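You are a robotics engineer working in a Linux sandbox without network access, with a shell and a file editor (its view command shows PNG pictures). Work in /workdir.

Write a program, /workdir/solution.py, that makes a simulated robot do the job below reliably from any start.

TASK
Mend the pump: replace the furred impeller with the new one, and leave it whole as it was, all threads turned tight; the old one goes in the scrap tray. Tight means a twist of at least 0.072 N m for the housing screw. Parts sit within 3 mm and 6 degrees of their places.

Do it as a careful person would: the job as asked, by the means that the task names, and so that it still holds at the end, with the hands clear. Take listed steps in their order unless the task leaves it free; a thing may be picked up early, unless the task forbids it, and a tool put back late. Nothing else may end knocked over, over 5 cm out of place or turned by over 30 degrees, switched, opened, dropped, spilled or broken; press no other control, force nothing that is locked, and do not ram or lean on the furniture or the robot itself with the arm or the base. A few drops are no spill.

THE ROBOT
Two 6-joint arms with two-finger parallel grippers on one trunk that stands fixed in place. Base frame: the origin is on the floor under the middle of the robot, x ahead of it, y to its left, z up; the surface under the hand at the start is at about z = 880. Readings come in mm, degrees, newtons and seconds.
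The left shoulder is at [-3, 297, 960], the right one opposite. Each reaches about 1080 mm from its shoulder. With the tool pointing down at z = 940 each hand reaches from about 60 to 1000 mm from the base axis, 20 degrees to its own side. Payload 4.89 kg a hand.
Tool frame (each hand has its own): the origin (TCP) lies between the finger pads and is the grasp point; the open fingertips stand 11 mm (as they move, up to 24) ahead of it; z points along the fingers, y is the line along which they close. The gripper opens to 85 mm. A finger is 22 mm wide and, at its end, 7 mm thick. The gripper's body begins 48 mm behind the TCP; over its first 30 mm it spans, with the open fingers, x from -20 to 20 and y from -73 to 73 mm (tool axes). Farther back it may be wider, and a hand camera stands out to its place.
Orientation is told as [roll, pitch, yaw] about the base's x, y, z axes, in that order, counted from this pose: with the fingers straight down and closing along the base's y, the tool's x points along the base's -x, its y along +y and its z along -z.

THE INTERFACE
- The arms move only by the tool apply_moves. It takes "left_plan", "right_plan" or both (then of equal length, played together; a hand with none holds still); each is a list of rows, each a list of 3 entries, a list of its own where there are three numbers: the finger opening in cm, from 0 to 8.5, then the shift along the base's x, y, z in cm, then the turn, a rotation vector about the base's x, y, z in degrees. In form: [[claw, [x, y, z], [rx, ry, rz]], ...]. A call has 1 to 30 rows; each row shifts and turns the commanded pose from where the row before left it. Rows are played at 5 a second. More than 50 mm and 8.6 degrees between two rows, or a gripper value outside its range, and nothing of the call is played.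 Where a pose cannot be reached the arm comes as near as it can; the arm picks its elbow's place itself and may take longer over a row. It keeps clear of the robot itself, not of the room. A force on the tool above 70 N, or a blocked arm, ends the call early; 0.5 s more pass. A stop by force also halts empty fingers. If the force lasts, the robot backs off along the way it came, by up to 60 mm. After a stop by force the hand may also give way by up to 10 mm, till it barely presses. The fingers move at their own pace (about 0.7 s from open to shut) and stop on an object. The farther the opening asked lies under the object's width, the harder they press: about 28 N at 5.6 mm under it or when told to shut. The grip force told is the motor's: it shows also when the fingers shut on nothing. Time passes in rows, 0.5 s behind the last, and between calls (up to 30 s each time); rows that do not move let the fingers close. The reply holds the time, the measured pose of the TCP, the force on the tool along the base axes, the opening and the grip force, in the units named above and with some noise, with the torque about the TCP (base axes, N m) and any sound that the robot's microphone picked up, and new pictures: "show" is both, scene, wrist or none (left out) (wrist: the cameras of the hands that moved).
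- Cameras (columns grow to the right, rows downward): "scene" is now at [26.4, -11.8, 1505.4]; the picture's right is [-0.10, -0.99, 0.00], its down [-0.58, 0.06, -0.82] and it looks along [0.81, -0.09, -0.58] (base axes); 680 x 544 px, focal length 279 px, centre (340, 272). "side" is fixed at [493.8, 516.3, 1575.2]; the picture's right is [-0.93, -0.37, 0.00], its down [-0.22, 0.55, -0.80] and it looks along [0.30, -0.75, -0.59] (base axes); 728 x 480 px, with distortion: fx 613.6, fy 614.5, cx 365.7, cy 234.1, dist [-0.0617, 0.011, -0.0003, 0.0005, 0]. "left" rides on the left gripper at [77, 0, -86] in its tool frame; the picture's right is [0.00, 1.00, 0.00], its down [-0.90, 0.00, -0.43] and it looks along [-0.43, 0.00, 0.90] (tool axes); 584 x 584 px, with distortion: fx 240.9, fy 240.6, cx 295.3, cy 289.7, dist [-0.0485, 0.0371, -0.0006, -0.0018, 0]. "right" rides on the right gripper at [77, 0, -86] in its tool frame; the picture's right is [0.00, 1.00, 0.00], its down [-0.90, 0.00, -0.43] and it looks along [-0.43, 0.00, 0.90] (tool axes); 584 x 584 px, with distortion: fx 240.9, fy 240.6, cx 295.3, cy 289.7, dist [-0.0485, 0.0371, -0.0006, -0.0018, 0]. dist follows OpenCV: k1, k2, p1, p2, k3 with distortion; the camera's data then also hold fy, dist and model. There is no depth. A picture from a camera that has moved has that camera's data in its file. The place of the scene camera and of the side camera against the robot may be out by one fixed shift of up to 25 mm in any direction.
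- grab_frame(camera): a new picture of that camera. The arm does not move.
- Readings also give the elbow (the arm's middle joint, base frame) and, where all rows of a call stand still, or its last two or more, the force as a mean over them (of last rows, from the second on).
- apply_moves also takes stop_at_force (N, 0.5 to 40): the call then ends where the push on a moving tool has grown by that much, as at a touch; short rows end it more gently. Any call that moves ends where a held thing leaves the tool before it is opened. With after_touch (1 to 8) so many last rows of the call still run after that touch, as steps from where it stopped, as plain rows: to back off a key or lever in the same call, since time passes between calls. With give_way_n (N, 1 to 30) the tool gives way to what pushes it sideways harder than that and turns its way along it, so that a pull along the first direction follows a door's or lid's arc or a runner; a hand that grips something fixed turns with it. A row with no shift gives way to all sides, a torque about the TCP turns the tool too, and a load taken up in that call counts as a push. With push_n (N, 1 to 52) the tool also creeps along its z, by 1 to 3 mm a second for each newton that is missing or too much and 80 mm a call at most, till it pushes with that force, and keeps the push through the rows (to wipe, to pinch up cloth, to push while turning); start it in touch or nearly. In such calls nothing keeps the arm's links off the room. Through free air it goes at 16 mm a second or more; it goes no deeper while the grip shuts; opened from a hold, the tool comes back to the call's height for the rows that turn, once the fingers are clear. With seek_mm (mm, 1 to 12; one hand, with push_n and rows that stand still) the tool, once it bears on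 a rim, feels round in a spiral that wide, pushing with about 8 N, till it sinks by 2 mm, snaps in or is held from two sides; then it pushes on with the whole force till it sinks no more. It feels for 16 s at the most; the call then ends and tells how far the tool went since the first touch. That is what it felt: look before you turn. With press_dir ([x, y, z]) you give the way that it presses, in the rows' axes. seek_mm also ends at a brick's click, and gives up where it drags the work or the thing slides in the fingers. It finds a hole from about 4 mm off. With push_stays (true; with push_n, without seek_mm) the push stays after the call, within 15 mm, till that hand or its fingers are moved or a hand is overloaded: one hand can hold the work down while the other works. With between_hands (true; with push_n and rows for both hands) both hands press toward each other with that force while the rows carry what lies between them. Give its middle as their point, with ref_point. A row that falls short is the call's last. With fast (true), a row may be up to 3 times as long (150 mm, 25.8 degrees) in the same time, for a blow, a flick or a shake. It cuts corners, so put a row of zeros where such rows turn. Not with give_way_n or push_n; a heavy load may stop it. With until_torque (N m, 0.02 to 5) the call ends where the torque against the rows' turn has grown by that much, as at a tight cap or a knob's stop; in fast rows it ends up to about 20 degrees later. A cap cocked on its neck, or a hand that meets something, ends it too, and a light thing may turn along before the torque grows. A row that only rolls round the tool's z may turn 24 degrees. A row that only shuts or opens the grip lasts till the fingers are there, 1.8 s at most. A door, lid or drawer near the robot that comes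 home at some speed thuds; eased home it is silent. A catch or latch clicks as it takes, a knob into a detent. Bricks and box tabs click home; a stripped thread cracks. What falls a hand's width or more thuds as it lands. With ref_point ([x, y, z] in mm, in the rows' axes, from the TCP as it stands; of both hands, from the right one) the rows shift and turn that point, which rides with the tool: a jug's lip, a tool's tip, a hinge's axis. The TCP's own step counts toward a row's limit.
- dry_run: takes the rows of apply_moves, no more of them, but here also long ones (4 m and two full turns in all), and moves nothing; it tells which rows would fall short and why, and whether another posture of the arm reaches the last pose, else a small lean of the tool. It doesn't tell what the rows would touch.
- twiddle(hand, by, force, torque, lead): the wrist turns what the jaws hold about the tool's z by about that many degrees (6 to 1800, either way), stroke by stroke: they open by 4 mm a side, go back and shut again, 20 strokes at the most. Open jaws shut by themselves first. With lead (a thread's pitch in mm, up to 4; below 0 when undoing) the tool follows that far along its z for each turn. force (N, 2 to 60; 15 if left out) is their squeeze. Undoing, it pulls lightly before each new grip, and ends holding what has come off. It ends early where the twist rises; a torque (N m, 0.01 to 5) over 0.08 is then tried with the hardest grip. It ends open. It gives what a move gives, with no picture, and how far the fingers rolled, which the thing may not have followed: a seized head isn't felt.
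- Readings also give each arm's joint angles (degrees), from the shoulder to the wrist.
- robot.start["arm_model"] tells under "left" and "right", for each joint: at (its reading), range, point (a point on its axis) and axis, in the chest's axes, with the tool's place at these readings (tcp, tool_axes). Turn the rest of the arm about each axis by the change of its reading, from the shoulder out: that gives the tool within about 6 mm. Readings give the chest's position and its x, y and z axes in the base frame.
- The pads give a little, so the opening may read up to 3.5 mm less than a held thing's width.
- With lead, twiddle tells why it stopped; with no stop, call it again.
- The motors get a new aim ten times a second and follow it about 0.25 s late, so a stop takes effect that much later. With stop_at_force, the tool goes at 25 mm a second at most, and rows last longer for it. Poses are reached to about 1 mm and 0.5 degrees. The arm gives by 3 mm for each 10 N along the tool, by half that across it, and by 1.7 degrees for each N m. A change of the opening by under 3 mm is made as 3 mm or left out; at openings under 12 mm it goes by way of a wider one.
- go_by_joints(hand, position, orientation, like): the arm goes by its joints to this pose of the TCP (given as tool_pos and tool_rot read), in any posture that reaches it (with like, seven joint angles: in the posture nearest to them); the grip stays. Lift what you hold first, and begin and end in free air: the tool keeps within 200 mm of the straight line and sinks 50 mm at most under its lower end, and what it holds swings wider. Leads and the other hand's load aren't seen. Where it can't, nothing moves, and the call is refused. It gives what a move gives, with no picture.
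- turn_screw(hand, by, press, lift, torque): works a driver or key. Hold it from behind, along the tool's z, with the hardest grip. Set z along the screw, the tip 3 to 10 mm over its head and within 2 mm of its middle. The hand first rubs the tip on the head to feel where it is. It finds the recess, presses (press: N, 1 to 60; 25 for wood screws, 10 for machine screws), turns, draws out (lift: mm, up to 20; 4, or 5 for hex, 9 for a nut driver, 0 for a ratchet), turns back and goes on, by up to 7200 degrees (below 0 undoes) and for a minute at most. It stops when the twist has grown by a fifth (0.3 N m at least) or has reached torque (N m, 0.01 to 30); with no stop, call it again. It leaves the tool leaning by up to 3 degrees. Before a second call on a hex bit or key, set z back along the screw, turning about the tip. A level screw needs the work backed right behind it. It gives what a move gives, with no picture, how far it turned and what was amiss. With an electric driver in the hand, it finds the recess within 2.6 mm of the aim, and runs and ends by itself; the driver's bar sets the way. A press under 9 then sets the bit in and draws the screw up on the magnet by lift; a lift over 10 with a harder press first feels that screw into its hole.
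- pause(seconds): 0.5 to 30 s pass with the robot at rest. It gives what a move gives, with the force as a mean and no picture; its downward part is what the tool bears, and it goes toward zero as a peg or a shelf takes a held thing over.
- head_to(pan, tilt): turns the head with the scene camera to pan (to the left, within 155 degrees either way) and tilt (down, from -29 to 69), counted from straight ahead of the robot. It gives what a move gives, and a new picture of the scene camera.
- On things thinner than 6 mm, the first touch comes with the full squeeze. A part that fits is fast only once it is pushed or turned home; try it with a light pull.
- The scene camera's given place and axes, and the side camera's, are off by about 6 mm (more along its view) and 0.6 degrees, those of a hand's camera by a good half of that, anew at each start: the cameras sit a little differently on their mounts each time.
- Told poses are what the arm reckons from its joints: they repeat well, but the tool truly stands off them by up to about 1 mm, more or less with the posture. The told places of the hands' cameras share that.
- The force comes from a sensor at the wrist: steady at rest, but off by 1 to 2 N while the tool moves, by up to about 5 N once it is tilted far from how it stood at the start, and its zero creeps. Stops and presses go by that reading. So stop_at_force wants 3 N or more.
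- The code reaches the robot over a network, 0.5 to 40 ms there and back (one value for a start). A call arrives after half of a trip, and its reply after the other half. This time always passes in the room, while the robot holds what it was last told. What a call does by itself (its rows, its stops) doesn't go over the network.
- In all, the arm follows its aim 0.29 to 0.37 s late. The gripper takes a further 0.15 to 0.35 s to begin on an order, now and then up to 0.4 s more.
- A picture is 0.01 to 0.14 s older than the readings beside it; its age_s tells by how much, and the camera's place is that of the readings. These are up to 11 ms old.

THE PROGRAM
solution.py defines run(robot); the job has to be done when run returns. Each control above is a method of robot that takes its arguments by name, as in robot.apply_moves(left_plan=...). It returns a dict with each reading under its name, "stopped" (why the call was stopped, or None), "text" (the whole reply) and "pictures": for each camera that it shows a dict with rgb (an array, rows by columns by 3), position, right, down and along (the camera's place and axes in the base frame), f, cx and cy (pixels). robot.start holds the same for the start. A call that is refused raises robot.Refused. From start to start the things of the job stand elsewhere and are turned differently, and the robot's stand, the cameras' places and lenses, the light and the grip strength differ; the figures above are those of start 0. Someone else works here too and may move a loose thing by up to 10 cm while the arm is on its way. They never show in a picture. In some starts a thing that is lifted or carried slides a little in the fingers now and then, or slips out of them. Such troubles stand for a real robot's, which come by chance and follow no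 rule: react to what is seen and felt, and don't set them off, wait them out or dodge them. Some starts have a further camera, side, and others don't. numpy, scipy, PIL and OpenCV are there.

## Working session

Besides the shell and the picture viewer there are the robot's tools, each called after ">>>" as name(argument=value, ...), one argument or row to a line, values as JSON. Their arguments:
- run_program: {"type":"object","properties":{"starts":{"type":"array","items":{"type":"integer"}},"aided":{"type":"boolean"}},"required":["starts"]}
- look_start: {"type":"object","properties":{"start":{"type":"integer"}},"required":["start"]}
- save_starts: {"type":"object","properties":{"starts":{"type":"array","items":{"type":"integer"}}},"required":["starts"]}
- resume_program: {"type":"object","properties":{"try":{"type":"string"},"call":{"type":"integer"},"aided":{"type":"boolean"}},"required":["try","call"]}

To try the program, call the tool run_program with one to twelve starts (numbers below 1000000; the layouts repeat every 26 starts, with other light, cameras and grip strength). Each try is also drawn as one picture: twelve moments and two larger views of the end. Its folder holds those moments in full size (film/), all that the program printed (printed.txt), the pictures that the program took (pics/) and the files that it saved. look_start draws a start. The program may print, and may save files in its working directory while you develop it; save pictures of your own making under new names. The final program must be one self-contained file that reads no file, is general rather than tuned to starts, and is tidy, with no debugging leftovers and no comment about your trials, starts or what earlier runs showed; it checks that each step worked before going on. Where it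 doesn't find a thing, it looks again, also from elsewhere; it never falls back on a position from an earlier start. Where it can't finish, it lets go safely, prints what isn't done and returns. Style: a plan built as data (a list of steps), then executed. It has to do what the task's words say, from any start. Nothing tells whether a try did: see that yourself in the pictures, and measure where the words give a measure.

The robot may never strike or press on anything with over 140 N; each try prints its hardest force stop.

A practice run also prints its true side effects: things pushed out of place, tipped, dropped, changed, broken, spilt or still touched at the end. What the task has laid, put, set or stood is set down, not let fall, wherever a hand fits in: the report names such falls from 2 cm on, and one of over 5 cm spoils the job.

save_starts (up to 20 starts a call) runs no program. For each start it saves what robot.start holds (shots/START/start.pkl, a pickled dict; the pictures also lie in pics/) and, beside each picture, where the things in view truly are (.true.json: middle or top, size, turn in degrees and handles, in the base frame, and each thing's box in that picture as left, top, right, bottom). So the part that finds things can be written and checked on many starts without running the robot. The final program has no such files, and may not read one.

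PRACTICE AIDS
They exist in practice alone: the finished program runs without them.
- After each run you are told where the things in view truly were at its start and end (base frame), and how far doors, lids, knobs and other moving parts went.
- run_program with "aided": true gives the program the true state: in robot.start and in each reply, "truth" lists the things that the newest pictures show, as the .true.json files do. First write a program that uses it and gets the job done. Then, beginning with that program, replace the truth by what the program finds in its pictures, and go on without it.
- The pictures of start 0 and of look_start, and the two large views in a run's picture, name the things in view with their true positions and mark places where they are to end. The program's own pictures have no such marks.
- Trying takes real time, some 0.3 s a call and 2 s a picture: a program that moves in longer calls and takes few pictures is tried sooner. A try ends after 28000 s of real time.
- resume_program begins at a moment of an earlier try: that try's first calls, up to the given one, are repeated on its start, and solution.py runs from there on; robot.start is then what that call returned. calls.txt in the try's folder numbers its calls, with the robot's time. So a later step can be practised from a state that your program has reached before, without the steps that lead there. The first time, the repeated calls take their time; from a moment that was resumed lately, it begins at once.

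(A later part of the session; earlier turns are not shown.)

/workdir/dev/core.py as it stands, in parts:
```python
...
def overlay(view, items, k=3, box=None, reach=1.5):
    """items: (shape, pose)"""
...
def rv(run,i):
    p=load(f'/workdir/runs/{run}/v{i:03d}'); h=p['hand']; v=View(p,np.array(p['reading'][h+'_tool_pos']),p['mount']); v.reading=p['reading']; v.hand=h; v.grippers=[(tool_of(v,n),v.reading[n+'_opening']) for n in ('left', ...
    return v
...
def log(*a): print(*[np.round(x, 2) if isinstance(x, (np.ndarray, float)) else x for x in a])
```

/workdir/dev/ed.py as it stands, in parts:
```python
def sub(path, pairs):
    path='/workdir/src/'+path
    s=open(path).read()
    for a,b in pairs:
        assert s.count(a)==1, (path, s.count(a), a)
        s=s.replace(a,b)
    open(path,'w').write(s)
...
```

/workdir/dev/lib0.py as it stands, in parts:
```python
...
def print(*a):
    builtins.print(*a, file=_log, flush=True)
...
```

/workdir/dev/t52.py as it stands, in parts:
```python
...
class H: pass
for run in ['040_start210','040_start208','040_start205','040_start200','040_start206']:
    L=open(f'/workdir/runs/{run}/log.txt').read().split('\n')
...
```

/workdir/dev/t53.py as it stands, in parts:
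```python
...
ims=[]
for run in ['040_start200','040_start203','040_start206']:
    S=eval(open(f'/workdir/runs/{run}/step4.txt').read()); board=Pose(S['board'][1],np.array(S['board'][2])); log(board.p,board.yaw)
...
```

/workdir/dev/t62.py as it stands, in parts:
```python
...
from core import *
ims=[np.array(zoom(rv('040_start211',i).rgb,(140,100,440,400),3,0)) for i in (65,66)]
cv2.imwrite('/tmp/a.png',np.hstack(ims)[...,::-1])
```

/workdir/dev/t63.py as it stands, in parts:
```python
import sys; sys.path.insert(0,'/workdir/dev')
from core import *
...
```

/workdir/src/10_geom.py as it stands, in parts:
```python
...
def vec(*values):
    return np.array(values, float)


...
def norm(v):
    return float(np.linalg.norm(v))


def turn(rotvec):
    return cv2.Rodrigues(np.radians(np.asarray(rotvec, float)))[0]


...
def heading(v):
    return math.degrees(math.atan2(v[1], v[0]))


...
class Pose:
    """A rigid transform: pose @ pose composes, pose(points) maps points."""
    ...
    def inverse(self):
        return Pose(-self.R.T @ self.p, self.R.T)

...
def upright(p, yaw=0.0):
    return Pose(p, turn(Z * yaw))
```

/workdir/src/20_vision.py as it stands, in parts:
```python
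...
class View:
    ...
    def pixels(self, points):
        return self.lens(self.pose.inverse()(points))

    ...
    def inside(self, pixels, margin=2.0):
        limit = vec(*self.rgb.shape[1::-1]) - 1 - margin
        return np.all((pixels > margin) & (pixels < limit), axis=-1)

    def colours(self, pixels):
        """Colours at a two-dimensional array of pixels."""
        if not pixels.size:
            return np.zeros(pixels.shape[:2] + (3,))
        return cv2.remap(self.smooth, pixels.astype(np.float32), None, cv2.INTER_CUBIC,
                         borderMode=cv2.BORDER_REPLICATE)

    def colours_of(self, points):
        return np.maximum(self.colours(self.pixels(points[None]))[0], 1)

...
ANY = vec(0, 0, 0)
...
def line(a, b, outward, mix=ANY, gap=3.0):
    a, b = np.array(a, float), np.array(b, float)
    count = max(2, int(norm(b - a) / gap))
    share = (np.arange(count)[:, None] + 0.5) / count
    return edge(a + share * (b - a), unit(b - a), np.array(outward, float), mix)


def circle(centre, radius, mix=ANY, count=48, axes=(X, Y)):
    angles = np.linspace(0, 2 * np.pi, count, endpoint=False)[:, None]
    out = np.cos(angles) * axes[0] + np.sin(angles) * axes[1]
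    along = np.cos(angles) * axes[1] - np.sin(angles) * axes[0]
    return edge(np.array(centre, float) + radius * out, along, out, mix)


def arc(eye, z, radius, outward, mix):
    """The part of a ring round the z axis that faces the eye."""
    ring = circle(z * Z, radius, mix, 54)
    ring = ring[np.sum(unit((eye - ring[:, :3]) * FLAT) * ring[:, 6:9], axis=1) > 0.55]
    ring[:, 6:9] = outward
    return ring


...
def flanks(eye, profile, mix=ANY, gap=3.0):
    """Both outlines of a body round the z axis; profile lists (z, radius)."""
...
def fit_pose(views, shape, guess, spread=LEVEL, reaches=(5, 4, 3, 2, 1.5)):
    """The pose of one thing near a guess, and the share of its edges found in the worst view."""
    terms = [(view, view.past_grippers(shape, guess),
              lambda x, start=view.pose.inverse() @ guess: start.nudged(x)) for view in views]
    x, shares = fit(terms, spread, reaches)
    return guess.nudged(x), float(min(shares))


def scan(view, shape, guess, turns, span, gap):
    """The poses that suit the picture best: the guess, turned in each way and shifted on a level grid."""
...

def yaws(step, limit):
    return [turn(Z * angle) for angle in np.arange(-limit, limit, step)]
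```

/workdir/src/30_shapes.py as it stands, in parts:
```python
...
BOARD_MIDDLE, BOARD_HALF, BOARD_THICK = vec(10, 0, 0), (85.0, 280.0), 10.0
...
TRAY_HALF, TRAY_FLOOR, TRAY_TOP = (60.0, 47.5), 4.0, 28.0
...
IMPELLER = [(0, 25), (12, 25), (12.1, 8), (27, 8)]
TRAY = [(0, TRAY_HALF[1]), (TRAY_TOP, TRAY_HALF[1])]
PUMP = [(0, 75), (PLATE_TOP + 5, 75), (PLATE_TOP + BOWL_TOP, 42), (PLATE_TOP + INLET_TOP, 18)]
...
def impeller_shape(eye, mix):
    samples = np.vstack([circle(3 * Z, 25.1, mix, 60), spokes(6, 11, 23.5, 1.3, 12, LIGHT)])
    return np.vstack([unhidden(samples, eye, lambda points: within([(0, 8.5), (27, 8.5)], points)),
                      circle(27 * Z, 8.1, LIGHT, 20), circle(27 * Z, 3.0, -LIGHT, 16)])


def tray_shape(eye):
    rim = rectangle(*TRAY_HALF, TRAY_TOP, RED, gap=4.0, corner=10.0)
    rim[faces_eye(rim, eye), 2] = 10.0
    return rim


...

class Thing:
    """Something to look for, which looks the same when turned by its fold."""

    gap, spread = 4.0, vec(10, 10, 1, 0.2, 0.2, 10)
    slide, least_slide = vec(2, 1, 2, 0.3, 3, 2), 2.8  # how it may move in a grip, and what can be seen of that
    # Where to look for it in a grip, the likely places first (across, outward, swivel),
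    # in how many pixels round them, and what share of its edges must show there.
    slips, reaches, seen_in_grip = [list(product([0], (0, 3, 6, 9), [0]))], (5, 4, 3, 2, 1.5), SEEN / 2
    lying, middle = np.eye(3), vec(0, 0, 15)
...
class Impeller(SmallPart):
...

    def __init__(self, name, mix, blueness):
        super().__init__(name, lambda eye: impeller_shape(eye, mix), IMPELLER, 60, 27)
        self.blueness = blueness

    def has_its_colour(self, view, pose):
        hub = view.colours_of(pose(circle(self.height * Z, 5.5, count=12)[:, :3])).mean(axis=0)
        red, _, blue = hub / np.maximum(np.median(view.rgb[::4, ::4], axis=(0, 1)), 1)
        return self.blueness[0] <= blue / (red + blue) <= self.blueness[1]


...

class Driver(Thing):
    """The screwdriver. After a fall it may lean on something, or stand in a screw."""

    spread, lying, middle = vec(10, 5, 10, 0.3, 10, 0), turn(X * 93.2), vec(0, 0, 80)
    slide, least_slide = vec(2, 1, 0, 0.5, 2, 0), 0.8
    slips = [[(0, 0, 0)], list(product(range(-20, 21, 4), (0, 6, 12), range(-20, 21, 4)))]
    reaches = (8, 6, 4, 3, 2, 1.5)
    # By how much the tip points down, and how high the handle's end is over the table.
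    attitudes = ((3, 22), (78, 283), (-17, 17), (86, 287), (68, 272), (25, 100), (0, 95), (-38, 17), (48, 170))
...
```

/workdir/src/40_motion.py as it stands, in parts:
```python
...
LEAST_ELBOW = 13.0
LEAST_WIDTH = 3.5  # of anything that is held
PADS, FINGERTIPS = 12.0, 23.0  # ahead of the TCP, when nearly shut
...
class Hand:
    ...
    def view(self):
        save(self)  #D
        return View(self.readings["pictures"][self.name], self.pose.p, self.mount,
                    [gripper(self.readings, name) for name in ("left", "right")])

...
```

```bash
cd /workdir && cp -r src src_bak044 && python3 - <<'E'
import sys; sys.path.insert(0,'dev')
from ed import *
sub('40_motion.py',[("LEAST_WIDTH = 3.5  # of anything that is held","LEAST_WIDTH = 6.0  # of anything that is held")])
sub('30_shapes.py',[
("TRAY = [(0, TRAY_HALF[1])","SCREW = [(0, 2), (12, 2), (12.1, 4.5), (16, 4.5)]\nTRAY = [(0, TRAY_HALF[1])"),
('''def tray_shape(eye):''','''def screw_shape(eye):
    return np.vstack([flanks(eye, SCREW[:2], gap=1.0), flanks(eye, SCREW[2:], gap=0.8), arc(eye, *SCREW[0], -Z, ANY)[::4],
                      arc(eye, *SCREW[2], -Z, ANY)[::2], arc(eye, *SCREW[3], Z, ANY)[::2]])


def tray_shape(eye):'''),
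('''class Driver(Thing):''','''class Screw(Thing):
    """A screw that has jumped out of the housing and lies on its side. It is grey, unlike the wood."""

    gap, spread = 1.2, vec(5, 0.3, 5, 0, 10, 0)
    lying, middle = turn(X * 78), vec(0, 0, 10)

    def __init__(self):
        super().__init__("screw", screw_shape, SCREW, 360)

    def has_its_colour(self, view, pose):
        return blueness(view, pose(line(2 * Z, 15 * Z, X, gap=1.0)[:, :3])) > 0.47


class Driver(Thing):'''),
('''    def __init__(self, name, mix, blueness):
        super().__init__(name, lambda eye: impeller_shape(eye, mix), IMPELLER, 60, 27)
        self.blueness = blueness

    def has_its_colour(self, view, pose):
        hub = view.colours_of(pose(circle(self.height * Z, 5.5, count=12)[:, :3])).mean(axis=0)
        red, _, blue = hub / np.maximum(np.median(view.rgb[::4, ::4], axis=(0, 1)), 1)
        return self.blueness[0] <= blue / (red + blue) <= self.blueness[1]
''','''    def __init__(self, name, mix, blues):
        super().__init__(name, lambda eye: impeller_shape(eye, mix), IMPELLER, 60, 27)
        self.blues = blues

    def has_its_colour(self, view, pose):
        return self.blues[0] <= blueness(view, pose(circle(self.height * Z, 5.5, count=12)[:, :3])) <= self.blues[1]
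'''),
('''class Thing:''','''def blueness(view, points):
    """Over a half where the points are bluer than the picture as a whole, under it where they are redder."""
    red, _, blue = view.colours_of(points).mean(axis=0) / np.maximum(np.median(view.rgb[::4, ::4], axis=(0, 1)), 1)
    return blue / (red + blue)


def shows_cross(view, pose):
    """Whether a cross recess shows at the pose's origin: going round it, the brightness swings four times."""
    rings = np.array([circle(0 * Z, radius, count=32)[:, :3] for radius in (1.9, 2.5, 3.1)])
    for x, y in product(np.arange(-1.5, 1.6, 0.3), repeat=2):
        round_it = np.log(view.colours(view.pixels(pose(rings + vec(x, y, 0)))).clip(0).mean(axis=(0, 2)) + 10)
        swings = np.abs(np.fft.rfft(round_it)) / len(round_it)
        if swings[4] > max(0.015, 1.2 * norm(swings[1:4])):
            return True
    return False


class Thing:'''),
])
sub('20_vision.py',[('''def yaws(step, limit):''','''def specks(view):
    """The rays to small things that stand out from a plain ground, the clearest first."""
    off = cv2.absdiff(view.rgb, cv2.medianBlur(view.rgb, 25)).max(axis=2).astype(np.float32)
    score = cv2.GaussianBlur(off, (0, 0), 3) - 2.5 * cv2.GaussianBlur(off, (0, 0), 9)
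    rows, columns = np.nonzero((score == cv2.dilate(score, np.ones((15, 15)))) & (score > 2))
    return [view.ray((columns[i], rows[i])) for i in np.argsort(-score[rows, columns])]


def yaws(step, limit):''')])
E
cat > dev/t64.py <<'E'
import sys; sys.path.insert(0,'/workdir/dev')
from core import *
import core, time
sc=Screw()
L=log
core.log=lambda *a: None
ims=[]
for run,i,P in (('040_start211',65,(745,80)),('040_start211',66,(745,80)),('040_start211',67,(745,80)),('040_start211',69,(745,80)),('044_start300',43,(795,30)),('044_start307',43,(795,-20)),('040_start200',63,(795,30)),('040_start203',66,(795,-20))):
    v=rv(run,i); board=upright((*P,890)); t=time.time(); found=[]
    for ray in specks(v)[:12]:
        p=v.pose.p+ray*(894-v.pose.p[2])/ray[2]
        x,y,_=np.abs(board.inverse()(p)-BOARD_MIDDLE)
        z=890 if x<85 and y<280 else 880
        p=v.pose.p+ray*(z+4-v.pose.p[2])/ray[2]
        if norm((p-board.p)[:2])>300: continue
        gs=scan(v,screw_shape,Pose(p-2*Z,sc.lying),yaws(15,180),13,1.2)[:2]
        pose,share=max((fit_pose([v],screw_shape,g,sc.spread,(3,2,1.5)) for g in gs),key=lambda f:f[1])
        found.append((share,pose,blueness(v,pose(line(2*Z,15*Z,X,gap=1.0)[:,:3]))))
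    print(run,i,round(time.time()-t,1),[(round(s,2),np.round(p(sc.middle)).tolist(),round(b,2)) for s,p,b in found])
    for s,p,b in sorted(found,key=lambda f:-f[0])[:3]:
        c=v.pixels(p(sc.middle[None]))[0].astype(int)
        c=np.clip(c,21,560)
        im=overlay(v,[(screw_shape,p)],5,(c[0]-20,c[1]-20,c[0]+20,c[1]+20)); cv2.putText(im,'%d %.2f'%(i,s),(3,15),0,.5,(255,0,0)); ims.append(im)
while len(ims)%9: ims.append(ims[0]*0)
cv2.imwrite('/tmp/a.png',np.vstack([np.hstack(ims[k:k+9]) for k in range(0,len(ims),9)])[...,::-1])
E
python3 dev/t64.py
```

```text
040_start211 65 1.2 [(0.58, [876.0, 112.0, 884.0], np.float64(0.53)), (0.47, [671.0, 137.0, 884.0], np.float64(0.44)), (0.51, [622.0, 135.0, 884.0], np.float64(0.51)), (0.56, [857.0, -154.0, 884.0], np.float64(0.53))]
040_start211 66 0.8 [(0.55, [892.0, -16.0, 884.0], np.float64(0.51)), (0.42, [625.0, -97.0, 884.0], np.float64(0.51)), (0.55, [1032.0, 156.0, 884.0], np.float64(0.49)), (0.53, [948.0, 238.0, 884.0], np.float64(0.52))]
040_start211 67 0.5 [(0.45, [897.0, 2.0, 884.0], np.float64(0.55)), (0.67, [805.0, -188.0, 894.0], np.float64(0.5)), (0.42, [545.0, 85.0, 884.0], np.float64(0.55))]
040_start211 69 0.5 [(0.71, [622.0, 127.0, 884.0], np.float64(0.5)), (0.38, [642.0, -63.0, 884.0], np.float64(0.5)), (0.42, [964.0, 93.0, 884.0], np.float64(0.51))]
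044_start300 43 0.8 [(0.51, [963.0, -101.0, 884.0], np.float64(0.59)), (0.42, [1068.0, 99.0, 884.0], np.float64(0.6)), (0.67, [853.0, -242.0, 895.0], np.float64(0.48)), (0.62, [883.0, 72.0, 894.0], np.float64(0.59)), (0.68, [993.0, -28.0, 884.0], np.float64(0.58))]
044_start307 43 0.7 [(0.47, [983.0, 10.0, 885.0], np.float64(0.6)), (0.55, [766.0, -220.0, 894.0], np.float64(0.42)), (0.58, [934.0, 192.0, 884.0], np.float64(0.6)), (0.65, [1041.0, -83.0, 884.0], np.float64(0.58))]
040_start200 63 0.9 [(0.47, [920.0, -107.0, 884.0], np.float64(0.58)), (0.4, [1016.0, 94.0, 884.0], np.float64(0.59)), (0.32, [723.0, -240.0, 894.0], np.float64(0.53)), (0.43, [1005.0, 29.0, 884.0], np.float64(0.57)), (0.62, [1070.0, 17.0, 884.0], np.float64(0.57))]
040_start203 66 0.5 [(0.45, [656.0, 134.0, 884.0], np.float64(0.59)), (0.44, [926.0, 104.0, 884.0], np.float64(0.58)), (0.65, [607.0, 169.0, 884.0], np.float64(0.6))]
```

View /tmp/a.png

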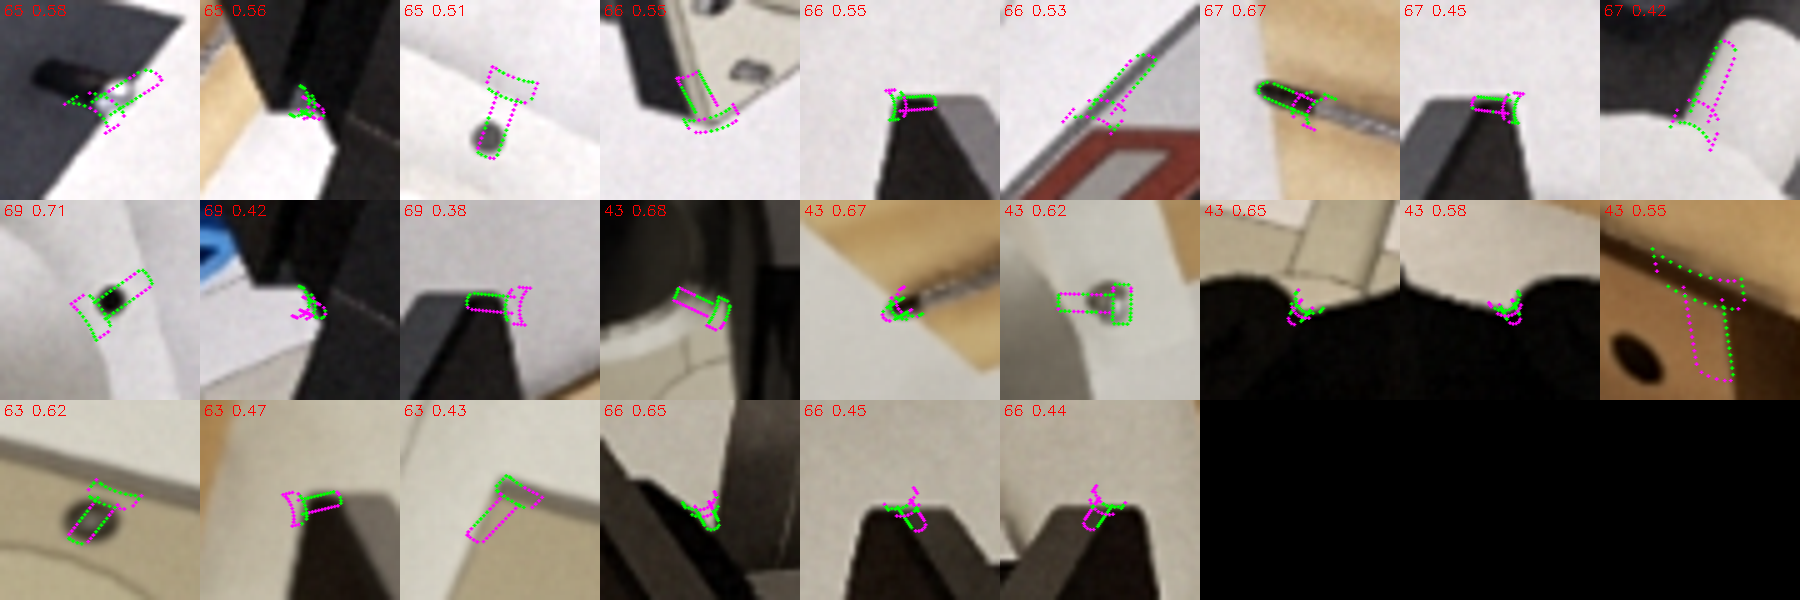

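```bash
cd /workdir && cat > dev/t65.py <<'E'
import sys; sys.path.insert(0,'/workdir/dev')
from core import *
v=rv('040_start211',65); r=v.ray((140+343/3,100+601/3)); p=v.pose.p+r*(884-v.pose.p[2])/r[2]; print(p)
items=[('040_start211',i,p) for i in range(65,85)]+[('044_start300',i,vec(798,-82,893)) for i in (43,44)]+[('044_start307',i,vec(820,-95,893)) for i in (43,44)]
ims=[]
for run,i,p in items:
    try: v=rv(run,i)
    except FileNotFoundError: continue
    g=np.arange(-25,25,0.25); grid=p+np.stack(np.broadcast_arrays(g[:,None],g[None,:],0.0),-1)
    im=np.clip(v.colours(v.pixels(grid)),0,255).astype(np.uint8).copy(); cv2.putText(im,'%d d%d'%(i,norm(v.pose.p-p)),(3,15),0,.5,(255,0,0)); ims.append(im)
while len(ims)%8: ims.append(ims[0]*0)
cv2.imwrite('/tmp/a.png',np.vstack([np.hstack(ims[k:k+8]) for k in range(0,len(ims),8)])[...,::-1])
E
python3 dev/t65.py
```

```text
[575.43288671   4.54924372 884.        ]
```

View /tmp/a.png

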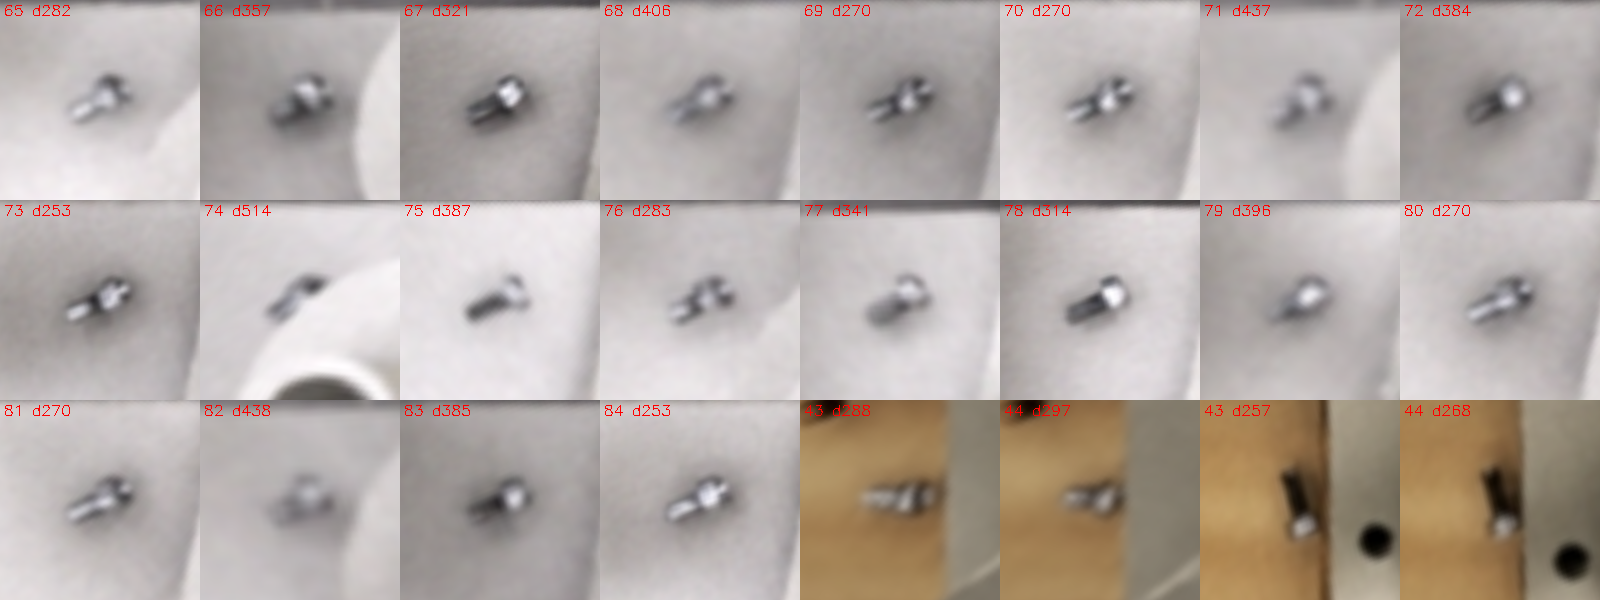

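```bash
cd /workdir && cat > dev/t66.py <<'E'
import sys; sys.path.insert(0,'/workdir/dev')
from core import *
import core, time
def spots(view, place, span, gap):
    def grid(half):
        line_up=np.arange(-half,half+gap/2,gap)
        return np.stack(np.broadcast_arrays(line_up[:,None],line_up[None,:],0.0),-1)
    points=place+grid(span+18); pixels=view.pixels(points)
    picture=np.clip(60*np.log(np.maximum(view.colours(pixels),0)+20)-150,0,255).astype(np.uint8)
    odd=cv2.absdiff(picture,cv2.medianBlur(picture,int(10/gap)*2+1)).max(axis=2).astype(np.float32)
    odd=np.where(view.inside(pixels),np.tanh(odd/T)**2,1).astype(np.float32)
    turns=yaws(15,180); scores=[]
    for m in turns:
        along,across,_=np.moveaxis(grid(18)@m,-1,0)
        out=np.minimum(np.maximum(np.abs(along)-8,np.abs(across)-2),np.maximum(np.abs(along-6)-2.5,np.abs(across)-4.5))
        inner,outer=out<0.5,(out>1.5)&(out<6)
        scores.append(cv2.filter2D(odd,-1,inner/inner.sum()-W*outer/outer.sum()))
    best,which=np.max(scores,0),np.argmax(scores,0)
    rows,cols=np.nonzero((best==cv2.dilate(best,np.ones((int(15/gap),)*2)))&(best>0.15))
    return sorted([(float(best[r,c]),points[r,c],heading(turns[which[r,c]][:,0])) for r,c in zip(rows,cols)],key=lambda f:-f[0])
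T,W=float(sys.argv[1]),float(sys.argv[2])
p=vec(575.4,4.5,884)
items=[('040_start211',i,p,(745,80)) for i in (65,66,67,69,70,73,76,78,80)]+[('044_start300',i,vec(798,-82,893),(795,30)) for i in (43,44)]+[('044_start307',i,vec(820,-95,893),(795,-20)) for i in (43,44)]
for run,i,p,P in items:
    v=rv(run,i); t=time.time()
    f=spots(v,vec(P[0]-50,P[1]-30,p[2]),160,1.0)
    print(run[-3:],i,round(time.time()-t,1),' '.join('%s%.2f(%d,%d,%d)'%('*' if norm(q-p)<9 else '',s,q[0]-P[0],q[1]-P[1],y) for s,q,y in f[:6]))
E
python3 dev/t66.py 8 1.3; echo; python3 dev/t66.py 5 1.3; echo;  python3 dev/t66.py 8 2
```

```text
211 65 0.2 0.71(-14,-139,119) 0.68(119,35,0) 0.64(-76,-1,-90) 0.60(-173,23,-150) 0.59(-193,-7,0) 0.57(-75,-50,90)
211 66 0.2 0.68(-19,-134,-90) 0.65(-120,-184,45) 0.60(52,-141,90) *0.59(-166,-72,-90) 0.58(-52,-74,105) 0.57(-213,-2,150)
211 67 0.2 *0.70(-168,-76,105) 0.62(-19,-131,-75) 0.59(91,69,105) 0.58(-206,-47,-90) 0.57(82,-158,-105) 0.57(-206,-29,90)
211 69 0.2 0.69(-107,-192,-75) 0.68(-14,-135,-59) 0.66(-104,-152,90) 0.65(-74,-40,-105) 0.63(-74,-91,-90) 0.63(-74,-102,90)
211 70 0.2 0.69(-12,-137,135) 0.69(-107,-192,-75) 0.66(-74,-40,-105) 0.66(-104,-152,90) 0.62(-175,23,0) 0.62(-52,-66,-90)
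211 73 0.2 0.65(-51,-63,-90) 0.63(-73,84,-90) 0.62(-73,76,90) 0.62(-14,-132,-59) 0.62(-175,-7,105) 0.61(-73,114,-90)
211 76 0.2 0.71(122,34,-180) 0.66(-13,-140,119) *0.63(-168,-76,119) 0.62(-173,22,-150) 0.62(-76,-2,-90) 0.59(-53,-69,-90)
211 78 0.2 *0.68(-168,-77,119) 0.67(-228,-138,-90) 0.59(104,144,59) 0.58(-77,-85,90) 0.57(-34,82,-119) 0.57(-213,-68,90)
211 80 0.2 0.67(-106,-194,-75) 0.66(-103,-154,90) 0.65(-74,-40,-105) 0.63(-12,-138,150) 0.63(-74,123,90) 0.62(-175,23,0)
300 43 0.2 0.74(126,1,14) 0.63(126,-188,-59) 0.62(-11,-194,-90) *0.60(2,-111,90) 0.58(73,-107,-59) 0.57(-24,-5,0)
300 44 0.2 0.65(99,40,119) *0.61(2,-114,90) 0.60(-11,-193,-75) 0.59(37,-117,-59) 0.59(80,-113,-59) 0.56(-30,-195,75)
307 43 0.2 0.59(-13,13,-105) 0.55(75,68,29) 0.53(62,19,-59) 0.53(-14,-72,0) 0.53(118,145,75) 0.51(94,127,59)
307 44 0.2 0.59(84,74,29) 0.58(24,98,-29) 0.58(91,-50,-14) 0.57(-10,15,-105) 0.55(69,21,-59) 0.54(10,103,165)

211 65 0.2 0.66(-14,-139,119) 0.60(119,35,-180) *0.60(-168,-75,135) 0.59(-193,-7,0) 0.58(-76,-100,90) 0.58(-76,-1,-90)
211 66 0.2 0.69(-19,-133,-90) 0.57(-120,-184,59) 0.56(-72,99,-90) 0.55(-126,-203,-105) 0.55(-52,-74,105) 0.55(79,44,105)
211 67 0.2 *0.65(-168,-76,105) 0.64(-18,-131,-90) 0.54(82,-158,-105) 0.53(-77,-169,90) 0.53(91,69,90) 0.52(-205,-40,-90)
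211 69 0.2 0.67(-14,-134,-75) 0.61(-107,-192,-75) 0.60(-74,-92,-90) 0.60(-75,-102,90) 0.59(-74,-40,-105) 0.59(-74,127,-90)
211 70 0.2 0.67(-12,-137,135) 0.62(-74,-39,-105) 0.62(-107,-192,-75) 0.61(-75,-94,-90) 0.59(-74,103,-90) 0.59(-74,147,-90)
211 73 0.2 0.60(-175,-7,105) 0.60(-74,125,-90) 0.60(-74,86,-90) 0.60(-74,100,90) 0.59(-74,114,-90) 0.59(-14,-132,-59)
211 76 0.2 *0.66(-168,-76,119) 0.63(122,34,-180) 0.62(-15,-135,-90) 0.59(-75,-88,90) 0.59(-193,-7,0) 0.58(-76,-172,90)
211 78 0.2 *0.68(-168,-76,119) 0.63(-228,-138,-90) 0.57(104,144,59) 0.56(-77,-87,90) 0.56(-17,-130,-90) 0.54(-200,31,14)
211 80 0.2 0.61(-12,-138,150) 0.61(-106,-194,-75) 0.60(-74,-39,-105) 0.60(-74,123,90) 0.59(-75,148,-90) 0.59(-74,135,-90)
300 43 0.2 0.67(126,1,14) 0.63(126,-188,-59) 0.59(90,68,-105) 0.57(-73,94,90) 0.57(17,36,29) 0.55(-78,-165,90)
300 44 0.2 0.62(99,40,119) 0.60(90,70,-105) 0.55(69,-48,-90) 0.55(-73,78,90) 0.55(-78,-165,90) 0.54(-73,99,-90)
307 43 0.2 0.56(87,-70,0) 0.56(-11,-24,135) 0.54(-13,12,-105) 0.51(61,20,-59) 0.50(84,-50,-14) 0.50(-74,70,90)
307 44 0.2 0.62(91,-50,-14) 0.61(86,-72,0) 0.53(-74,73,90) 0.52(-9,-20,-59) 0.52(68,23,-59) 0.51(-10,16,-105)

211 65 0.2 0.65(-14,-139,119) 0.53(119,35,0) *0.50(-168,-75,135) 0.50(-193,-7,0) 0.49(-76,-1,-90) 0.47(-173,23,-150)
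211 66 0.2 0.64(-19,-134,-90) 0.52(-114,-184,135) 0.45(79,44,105) 0.45(63,35,14) *0.45(-166,-72,-75) 0.44(-126,-203,-105)
211 67 0.2 *0.59(-168,-76,105) 0.57(-19,-131,-75) 0.46(34,67,165) 0.45(82,-158,-105) 0.44(-200,29,14) 0.42(-206,-40,-90)
211 69 0.2 0.62(-14,-135,-59) 0.54(-107,-192,-75) 0.53(-74,-40,-105) 0.53(-104,-152,90) 0.50(-74,-91,-90) 0.50(-74,-102,90)
211 70 0.2 0.63(-12,-138,150) 0.55(-74,-40,-105) 0.54(-107,-192,-75) 0.53(-104,-152,90) 0.48(-74,103,-90) 0.48(-74,124,-90)
211 73 0.2 0.54(-14,-132,-59) 0.50(-175,-7,105) 0.50(17,-50,-90) 0.49(-73,84,-90) 0.49(-73,76,90) 0.48(-51,-63,-90)
211 76 0.2 0.60(-13,-140,119) *0.59(-168,-76,119) 0.57(122,34,-180) 0.49(-192,-7,0) 0.49(-201,22,45) 0.48(-173,22,-150)
211 78 0.2 *0.62(-168,-77,119) 0.52(-228,-138,-90) 0.49(-17,-137,90) 0.47(104,144,59) 0.46(-77,-85,90) 0.44(83,-154,-105)
211 80 0.2 0.58(-12,-138,150) 0.53(-74,-40,-105) 0.52(-106,-194,-75) 0.52(-103,-154,90) 0.50(-74,123,90) 0.49(-175,23,0)
300 43 0.3 0.66(126,1,14) 0.52(126,-188,-59) 0.51(90,68,-105) 0.43(77,-164,-105) *0.42(2,-112,90) 0.42(92,40,135)
300 44 0.2 0.55(99,40,119) 0.51(90,70,-105) *0.49(2,-114,90) 0.44(69,-49,-90) 0.42(80,-113,-59) 0.42(-11,-193,-75)
307 43 0.2 0.46(-13,13,-105) 0.46(87,-70,0) 0.42(61,20,-59) 0.40(84,-50,-14) 0.39(-11,-24,135) 0.38(118,145,75)
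307 44 0.3 0.53(91,-50,-14) 0.47(86,-72,0) 0.44(68,22,-59) 0.42(-10,16,-105) 0.42(24,98,-29) 0.41(32,98,-135)
```

```bash
cd /workdir && cat > dev/t66.py <<'E'
import sys; sys.path.insert(0,'/workdir/dev')
from core import *
import core, time
def spots(view, place, span, gap):
    line_up=np.arange(-span,span,gap)
    points=place+np.stack(np.broadcast_arrays(line_up[:,None],line_up[None,:],0.0),-1); pixels=view.pixels(points)
    picture=np.clip(60*np.log(np.maximum(view.colours(pixels),0)+20)-120,0,255).astype(np.uint8)
    odd=cv2.absdiff(picture,cv2.medianBlur(picture,int(10/gap)*2+1)).max(axis=2).astype(np.float32)
    odd=cv2.GaussianBlur(np.minimum(odd,2*T),(0,0),0.8/gap)>T
    out=[]
    n,lab,stats,_=cv2.connectedComponentsWithStats((odd|~view.inside(pixels)).astype(np.uint8))
    for k in range(1,n):
        if not 45<stats[k,4]*gap*gap<260: continue
        b=points[lab==k]; c=b.mean(0); w,V=np.linalg.eigh(np.cov((b-c).T)); L,Wd=np.sqrt(12*w[2]),np.sqrt(12*w[1])
        along=(b-c)@V[:,2]; across=(b-c)@V[:,1]; skew=np.mean(along*across**2)
        if 12<L<24 and 4.5<Wd<13: out.append((c,L,Wd,heading(V[:,2]*np.sign(skew)),skew,blueness(view,b)))
    return out,odd
T=float(sys.argv[1])
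p=vec(575.4,4.5,884)
items=[('040_start211',i,p,(745,80)) for i in (65,66,67,69,70,73,76,78,80)]+[('044_start300',i,vec(798,-82,893),(795,30)) for i in (43,44)]+[('044_start307',i,vec(820,-95,893),(795,-20)) for i in (43,44)]
ims=[]
for run,i,p,P in items:
    v=rv(run,i); t=time.time()
    f,odd=spots(v,vec(P[0]-50,P[1]-30,p[2]),180,1.0); ims.append(odd*255)
    print(run[-3:],i,' '.join('%s(%d,%d %.0fx%.0f y%d s%.0f b%.2f)'%('*' if norm(q-p)<9 else '',q[0]-P[0],q[1]-P[1],L,W,y,s,b) for q,L,W,y,s,b in f))
while len(ims)%5: ims.append(ims[0]*0)
cv2.imwrite('/tmp/a.png',np.vstack([np.hstack(ims[k:k+5]) for k in range(0,len(ims),5)]))
E
python3 dev/t66.py 8; echo; python3 dev/t66.py 6
```

```text
211 65 (-192,-7 16x8 y-14 s-10 b0.51) (-197,67 24x5 y87 s0 b0.50) *(-170,-72 14x9 y138 s11 b0.51) (-14,-138 15x8 y125 s2 b0.35) (-14,-24 21x6 y116 s2 b0.44) (120,34 18x9 y-2 s-1 b0.54)
211 66 (-199,79 23x10 y-42 s-18 b0.53) *(-167,-73 18x12 y110 s13 b0.52) (-18,-136 13x8 y99 s0 b0.36) (58,67 18x6 y-21 s-6 b0.39) (66,36 13x7 y172 s2 b0.54)
211 67 *(-167,-74 18x11 y116 s6 b0.56) (77,-186 14x5 y32 s-0 b0.38)
211 69 (-176,-7 16x8 y97 s13 b0.50) *(-168,-74 15x10 y120 s0 b0.51) (-13,-136 15x8 y-42 s-0 b0.33) (94,-196 17x7 y9 s-7 b0.36) (113,-97 14x9 y-164 s7 b0.47)
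211 70 (-200,1 20x6 y122 s2 b0.50) (-179,-6 18x13 y-20 s-30 b0.49) *(-169,-74 16x10 y118 s0 b0.51) (-12,-136 15x8 y135 s1 b0.34) (97,-174 13x8 y15 s-5 b0.46) (114,-96 13x9 y-167 s7 b0.47)
211 73 *(-169,-74 17x11 y116 s0 b0.51) (-145,-40 23x8 y-40 s-18 b0.49) (-12,-134 14x8 y146 s1 b0.35) (82,53 17x7 y7 s-1 b0.70) (99,-167 12x8 y-150 s0 b0.47)
211 76 (-224,-132 20x10 y56 s11 b0.50) (-191,-7 17x9 y0 s-14 b0.51) *(-169,-73 14x9 y116 s6 b0.52) (-114,-36 21x5 y-102 s-1 b0.51) (-14,-138 15x8 y123 s1 b0.34) (-12,-5 20x10 y-106 s-4 b0.45) (120,33 17x8 y-5 s-0 b0.55)
211 78 (-195,-25 14x5 y93 s2 b0.54) *(-168,-75 16x9 y116 s5 b0.55) (-55,-61 24x6 y-83 s-15 b0.38) (41,-73 13x6 y-13 s-3 b0.45) (105,144 21x7 y34 s-3 b0.54)
211 80 (-179,-7 19x13 y-24 s-28 b0.50) *(-168,-74 16x10 y128 s2 b0.51) (-99,-23 22x5 y55 s1 b0.50) (-71,22 24x5 y-99 s-4 b0.43) (-13,-136 14x8 y-43 s-2 b0.34) (114,-96 13x8 y-8 s-1 b0.49)
300 43 *(3,-109 19x12 y84 s30 b0.52) (116,-168 21x5 y-65 s-1 b0.58) (124,-61 19x5 y-119 s-0 b0.55) (125,-189 18x5 y-68 s-0 b0.58)
300 44 *(2,-112 15x10 y87 s13 b0.53) (126,-178 22x5 y106 s0 b0.59)
307 43 (-26,-3 17x8 y-13 s-3 b0.55) (-10,-23 14x5 y129 s1 b0.57) (87,-50 21x7 y-2 s-1 b0.59) (118,143 15x7 y68 s1 b0.59)
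307 44 (-32,-148 17x8 y141 s8 b0.60) (-8,-19 15x5 y-58 s-1 b0.56) (94,-50 20x7 y0 s-0 b0.59) (120,145 12x6 y-142 s0 b0.59)

211 65 *(-169,-72 14x11 y129 s13 b0.51) (-15,-138 16x9 y124 s3 b0.35) (64,-192 22x5 y133 s4 b0.41) (119,34 19x9 y-1 s-2 b0.54)
211 66 (-206,-26 19x6 y-88 s-7 b0.53) *(-167,-72 19x13 y108 s9 b0.52) (-147,-205 13x5 y-128 s-1 b0.52) (-136,-185 13x5 y50 s0 b0.52) (-71,96 21x5 y-87 s-0 b0.41) (-31,-96 12x7 y-3 s-2 b0.43) (-18,-136 14x8 y98 s0 b0.36) (66,36 14x8 y172 s4 b0.54)
211 67 *(-168,-74 19x12 y115 s7 b0.56) (-134,1 24x6 y73 s1 b0.54) (-63,42 21x5 y-91 s-3 b0.46) (-18,-134 12x8 y-59 s-1 b0.41)
211 69 *(-168,-74 16x12 y-58 s-3 b0.51) (-13,-136 15x9 y135 s0 b0.35) (113,-97 15x10 y-158 s8 b0.45) (124,48 15x5 y15 s-6 b0.48)
211 70 (-194,-17 13x5 y-100 s-4 b0.50) *(-168,-74 17x11 y-61 s-5 b0.51) (-12,-136 16x9 y135 s1 b0.35) (113,-97 15x10 y-155 s10 b0.46)
211 73 *(-169,-74 18x12 y-66 s-3 b0.50) (-12,-134 16x9 y139 s2 b0.35) (17,-52 12x9 y-83 s-6 b0.54) (98,-167 15x11 y12 s-14 b0.46)
211 76 (-224,-132 21x11 y58 s13 b0.50) (-198,67 23x7 y-97 s-7 b0.51) *(-169,-73 16x9 y117 s8 b0.52) (-136,0 23x5 y0 s-2 b0.50) (-14,-138 15x9 y127 s2 b0.35) (10,77 17x5 y-93 s-2 b0.42) (120,33 18x10 y-179 s3 b0.55)
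211 78 *(-168,-75 17x10 y118 s6 b0.55) (105,144 21x7 y34 s-2 b0.54)
211 80 *(-168,-74 18x11 y-53 s-3 b0.51) (-13,-136 15x9 y-42 s-1 b0.35) (113,-97 15x11 y-150 s7 b0.46)
300 43 (124,-62 19x7 y-116 s-4 b0.55)
300 44 (-55,-68 13x7 y-53 s-0 b0.32)
307 43 (-73,-8 14x5 y81 s3 b0.49) (-6,113 18x6 y-20 s-2 b0.31)
307 44 (-31,-85 15x6 y80 s6 b0.45)[ WARN:0@0.801] global loadsave.cpp:1063 imwrite_ Unsupported depth image for selected encoder is fallbacked to CV_8U.
[ WARN:0@0.839] global loadsave.cpp:1063 imwrite_ Unsupported depth image for selected encoder is fallbacked to CV_8U.
```

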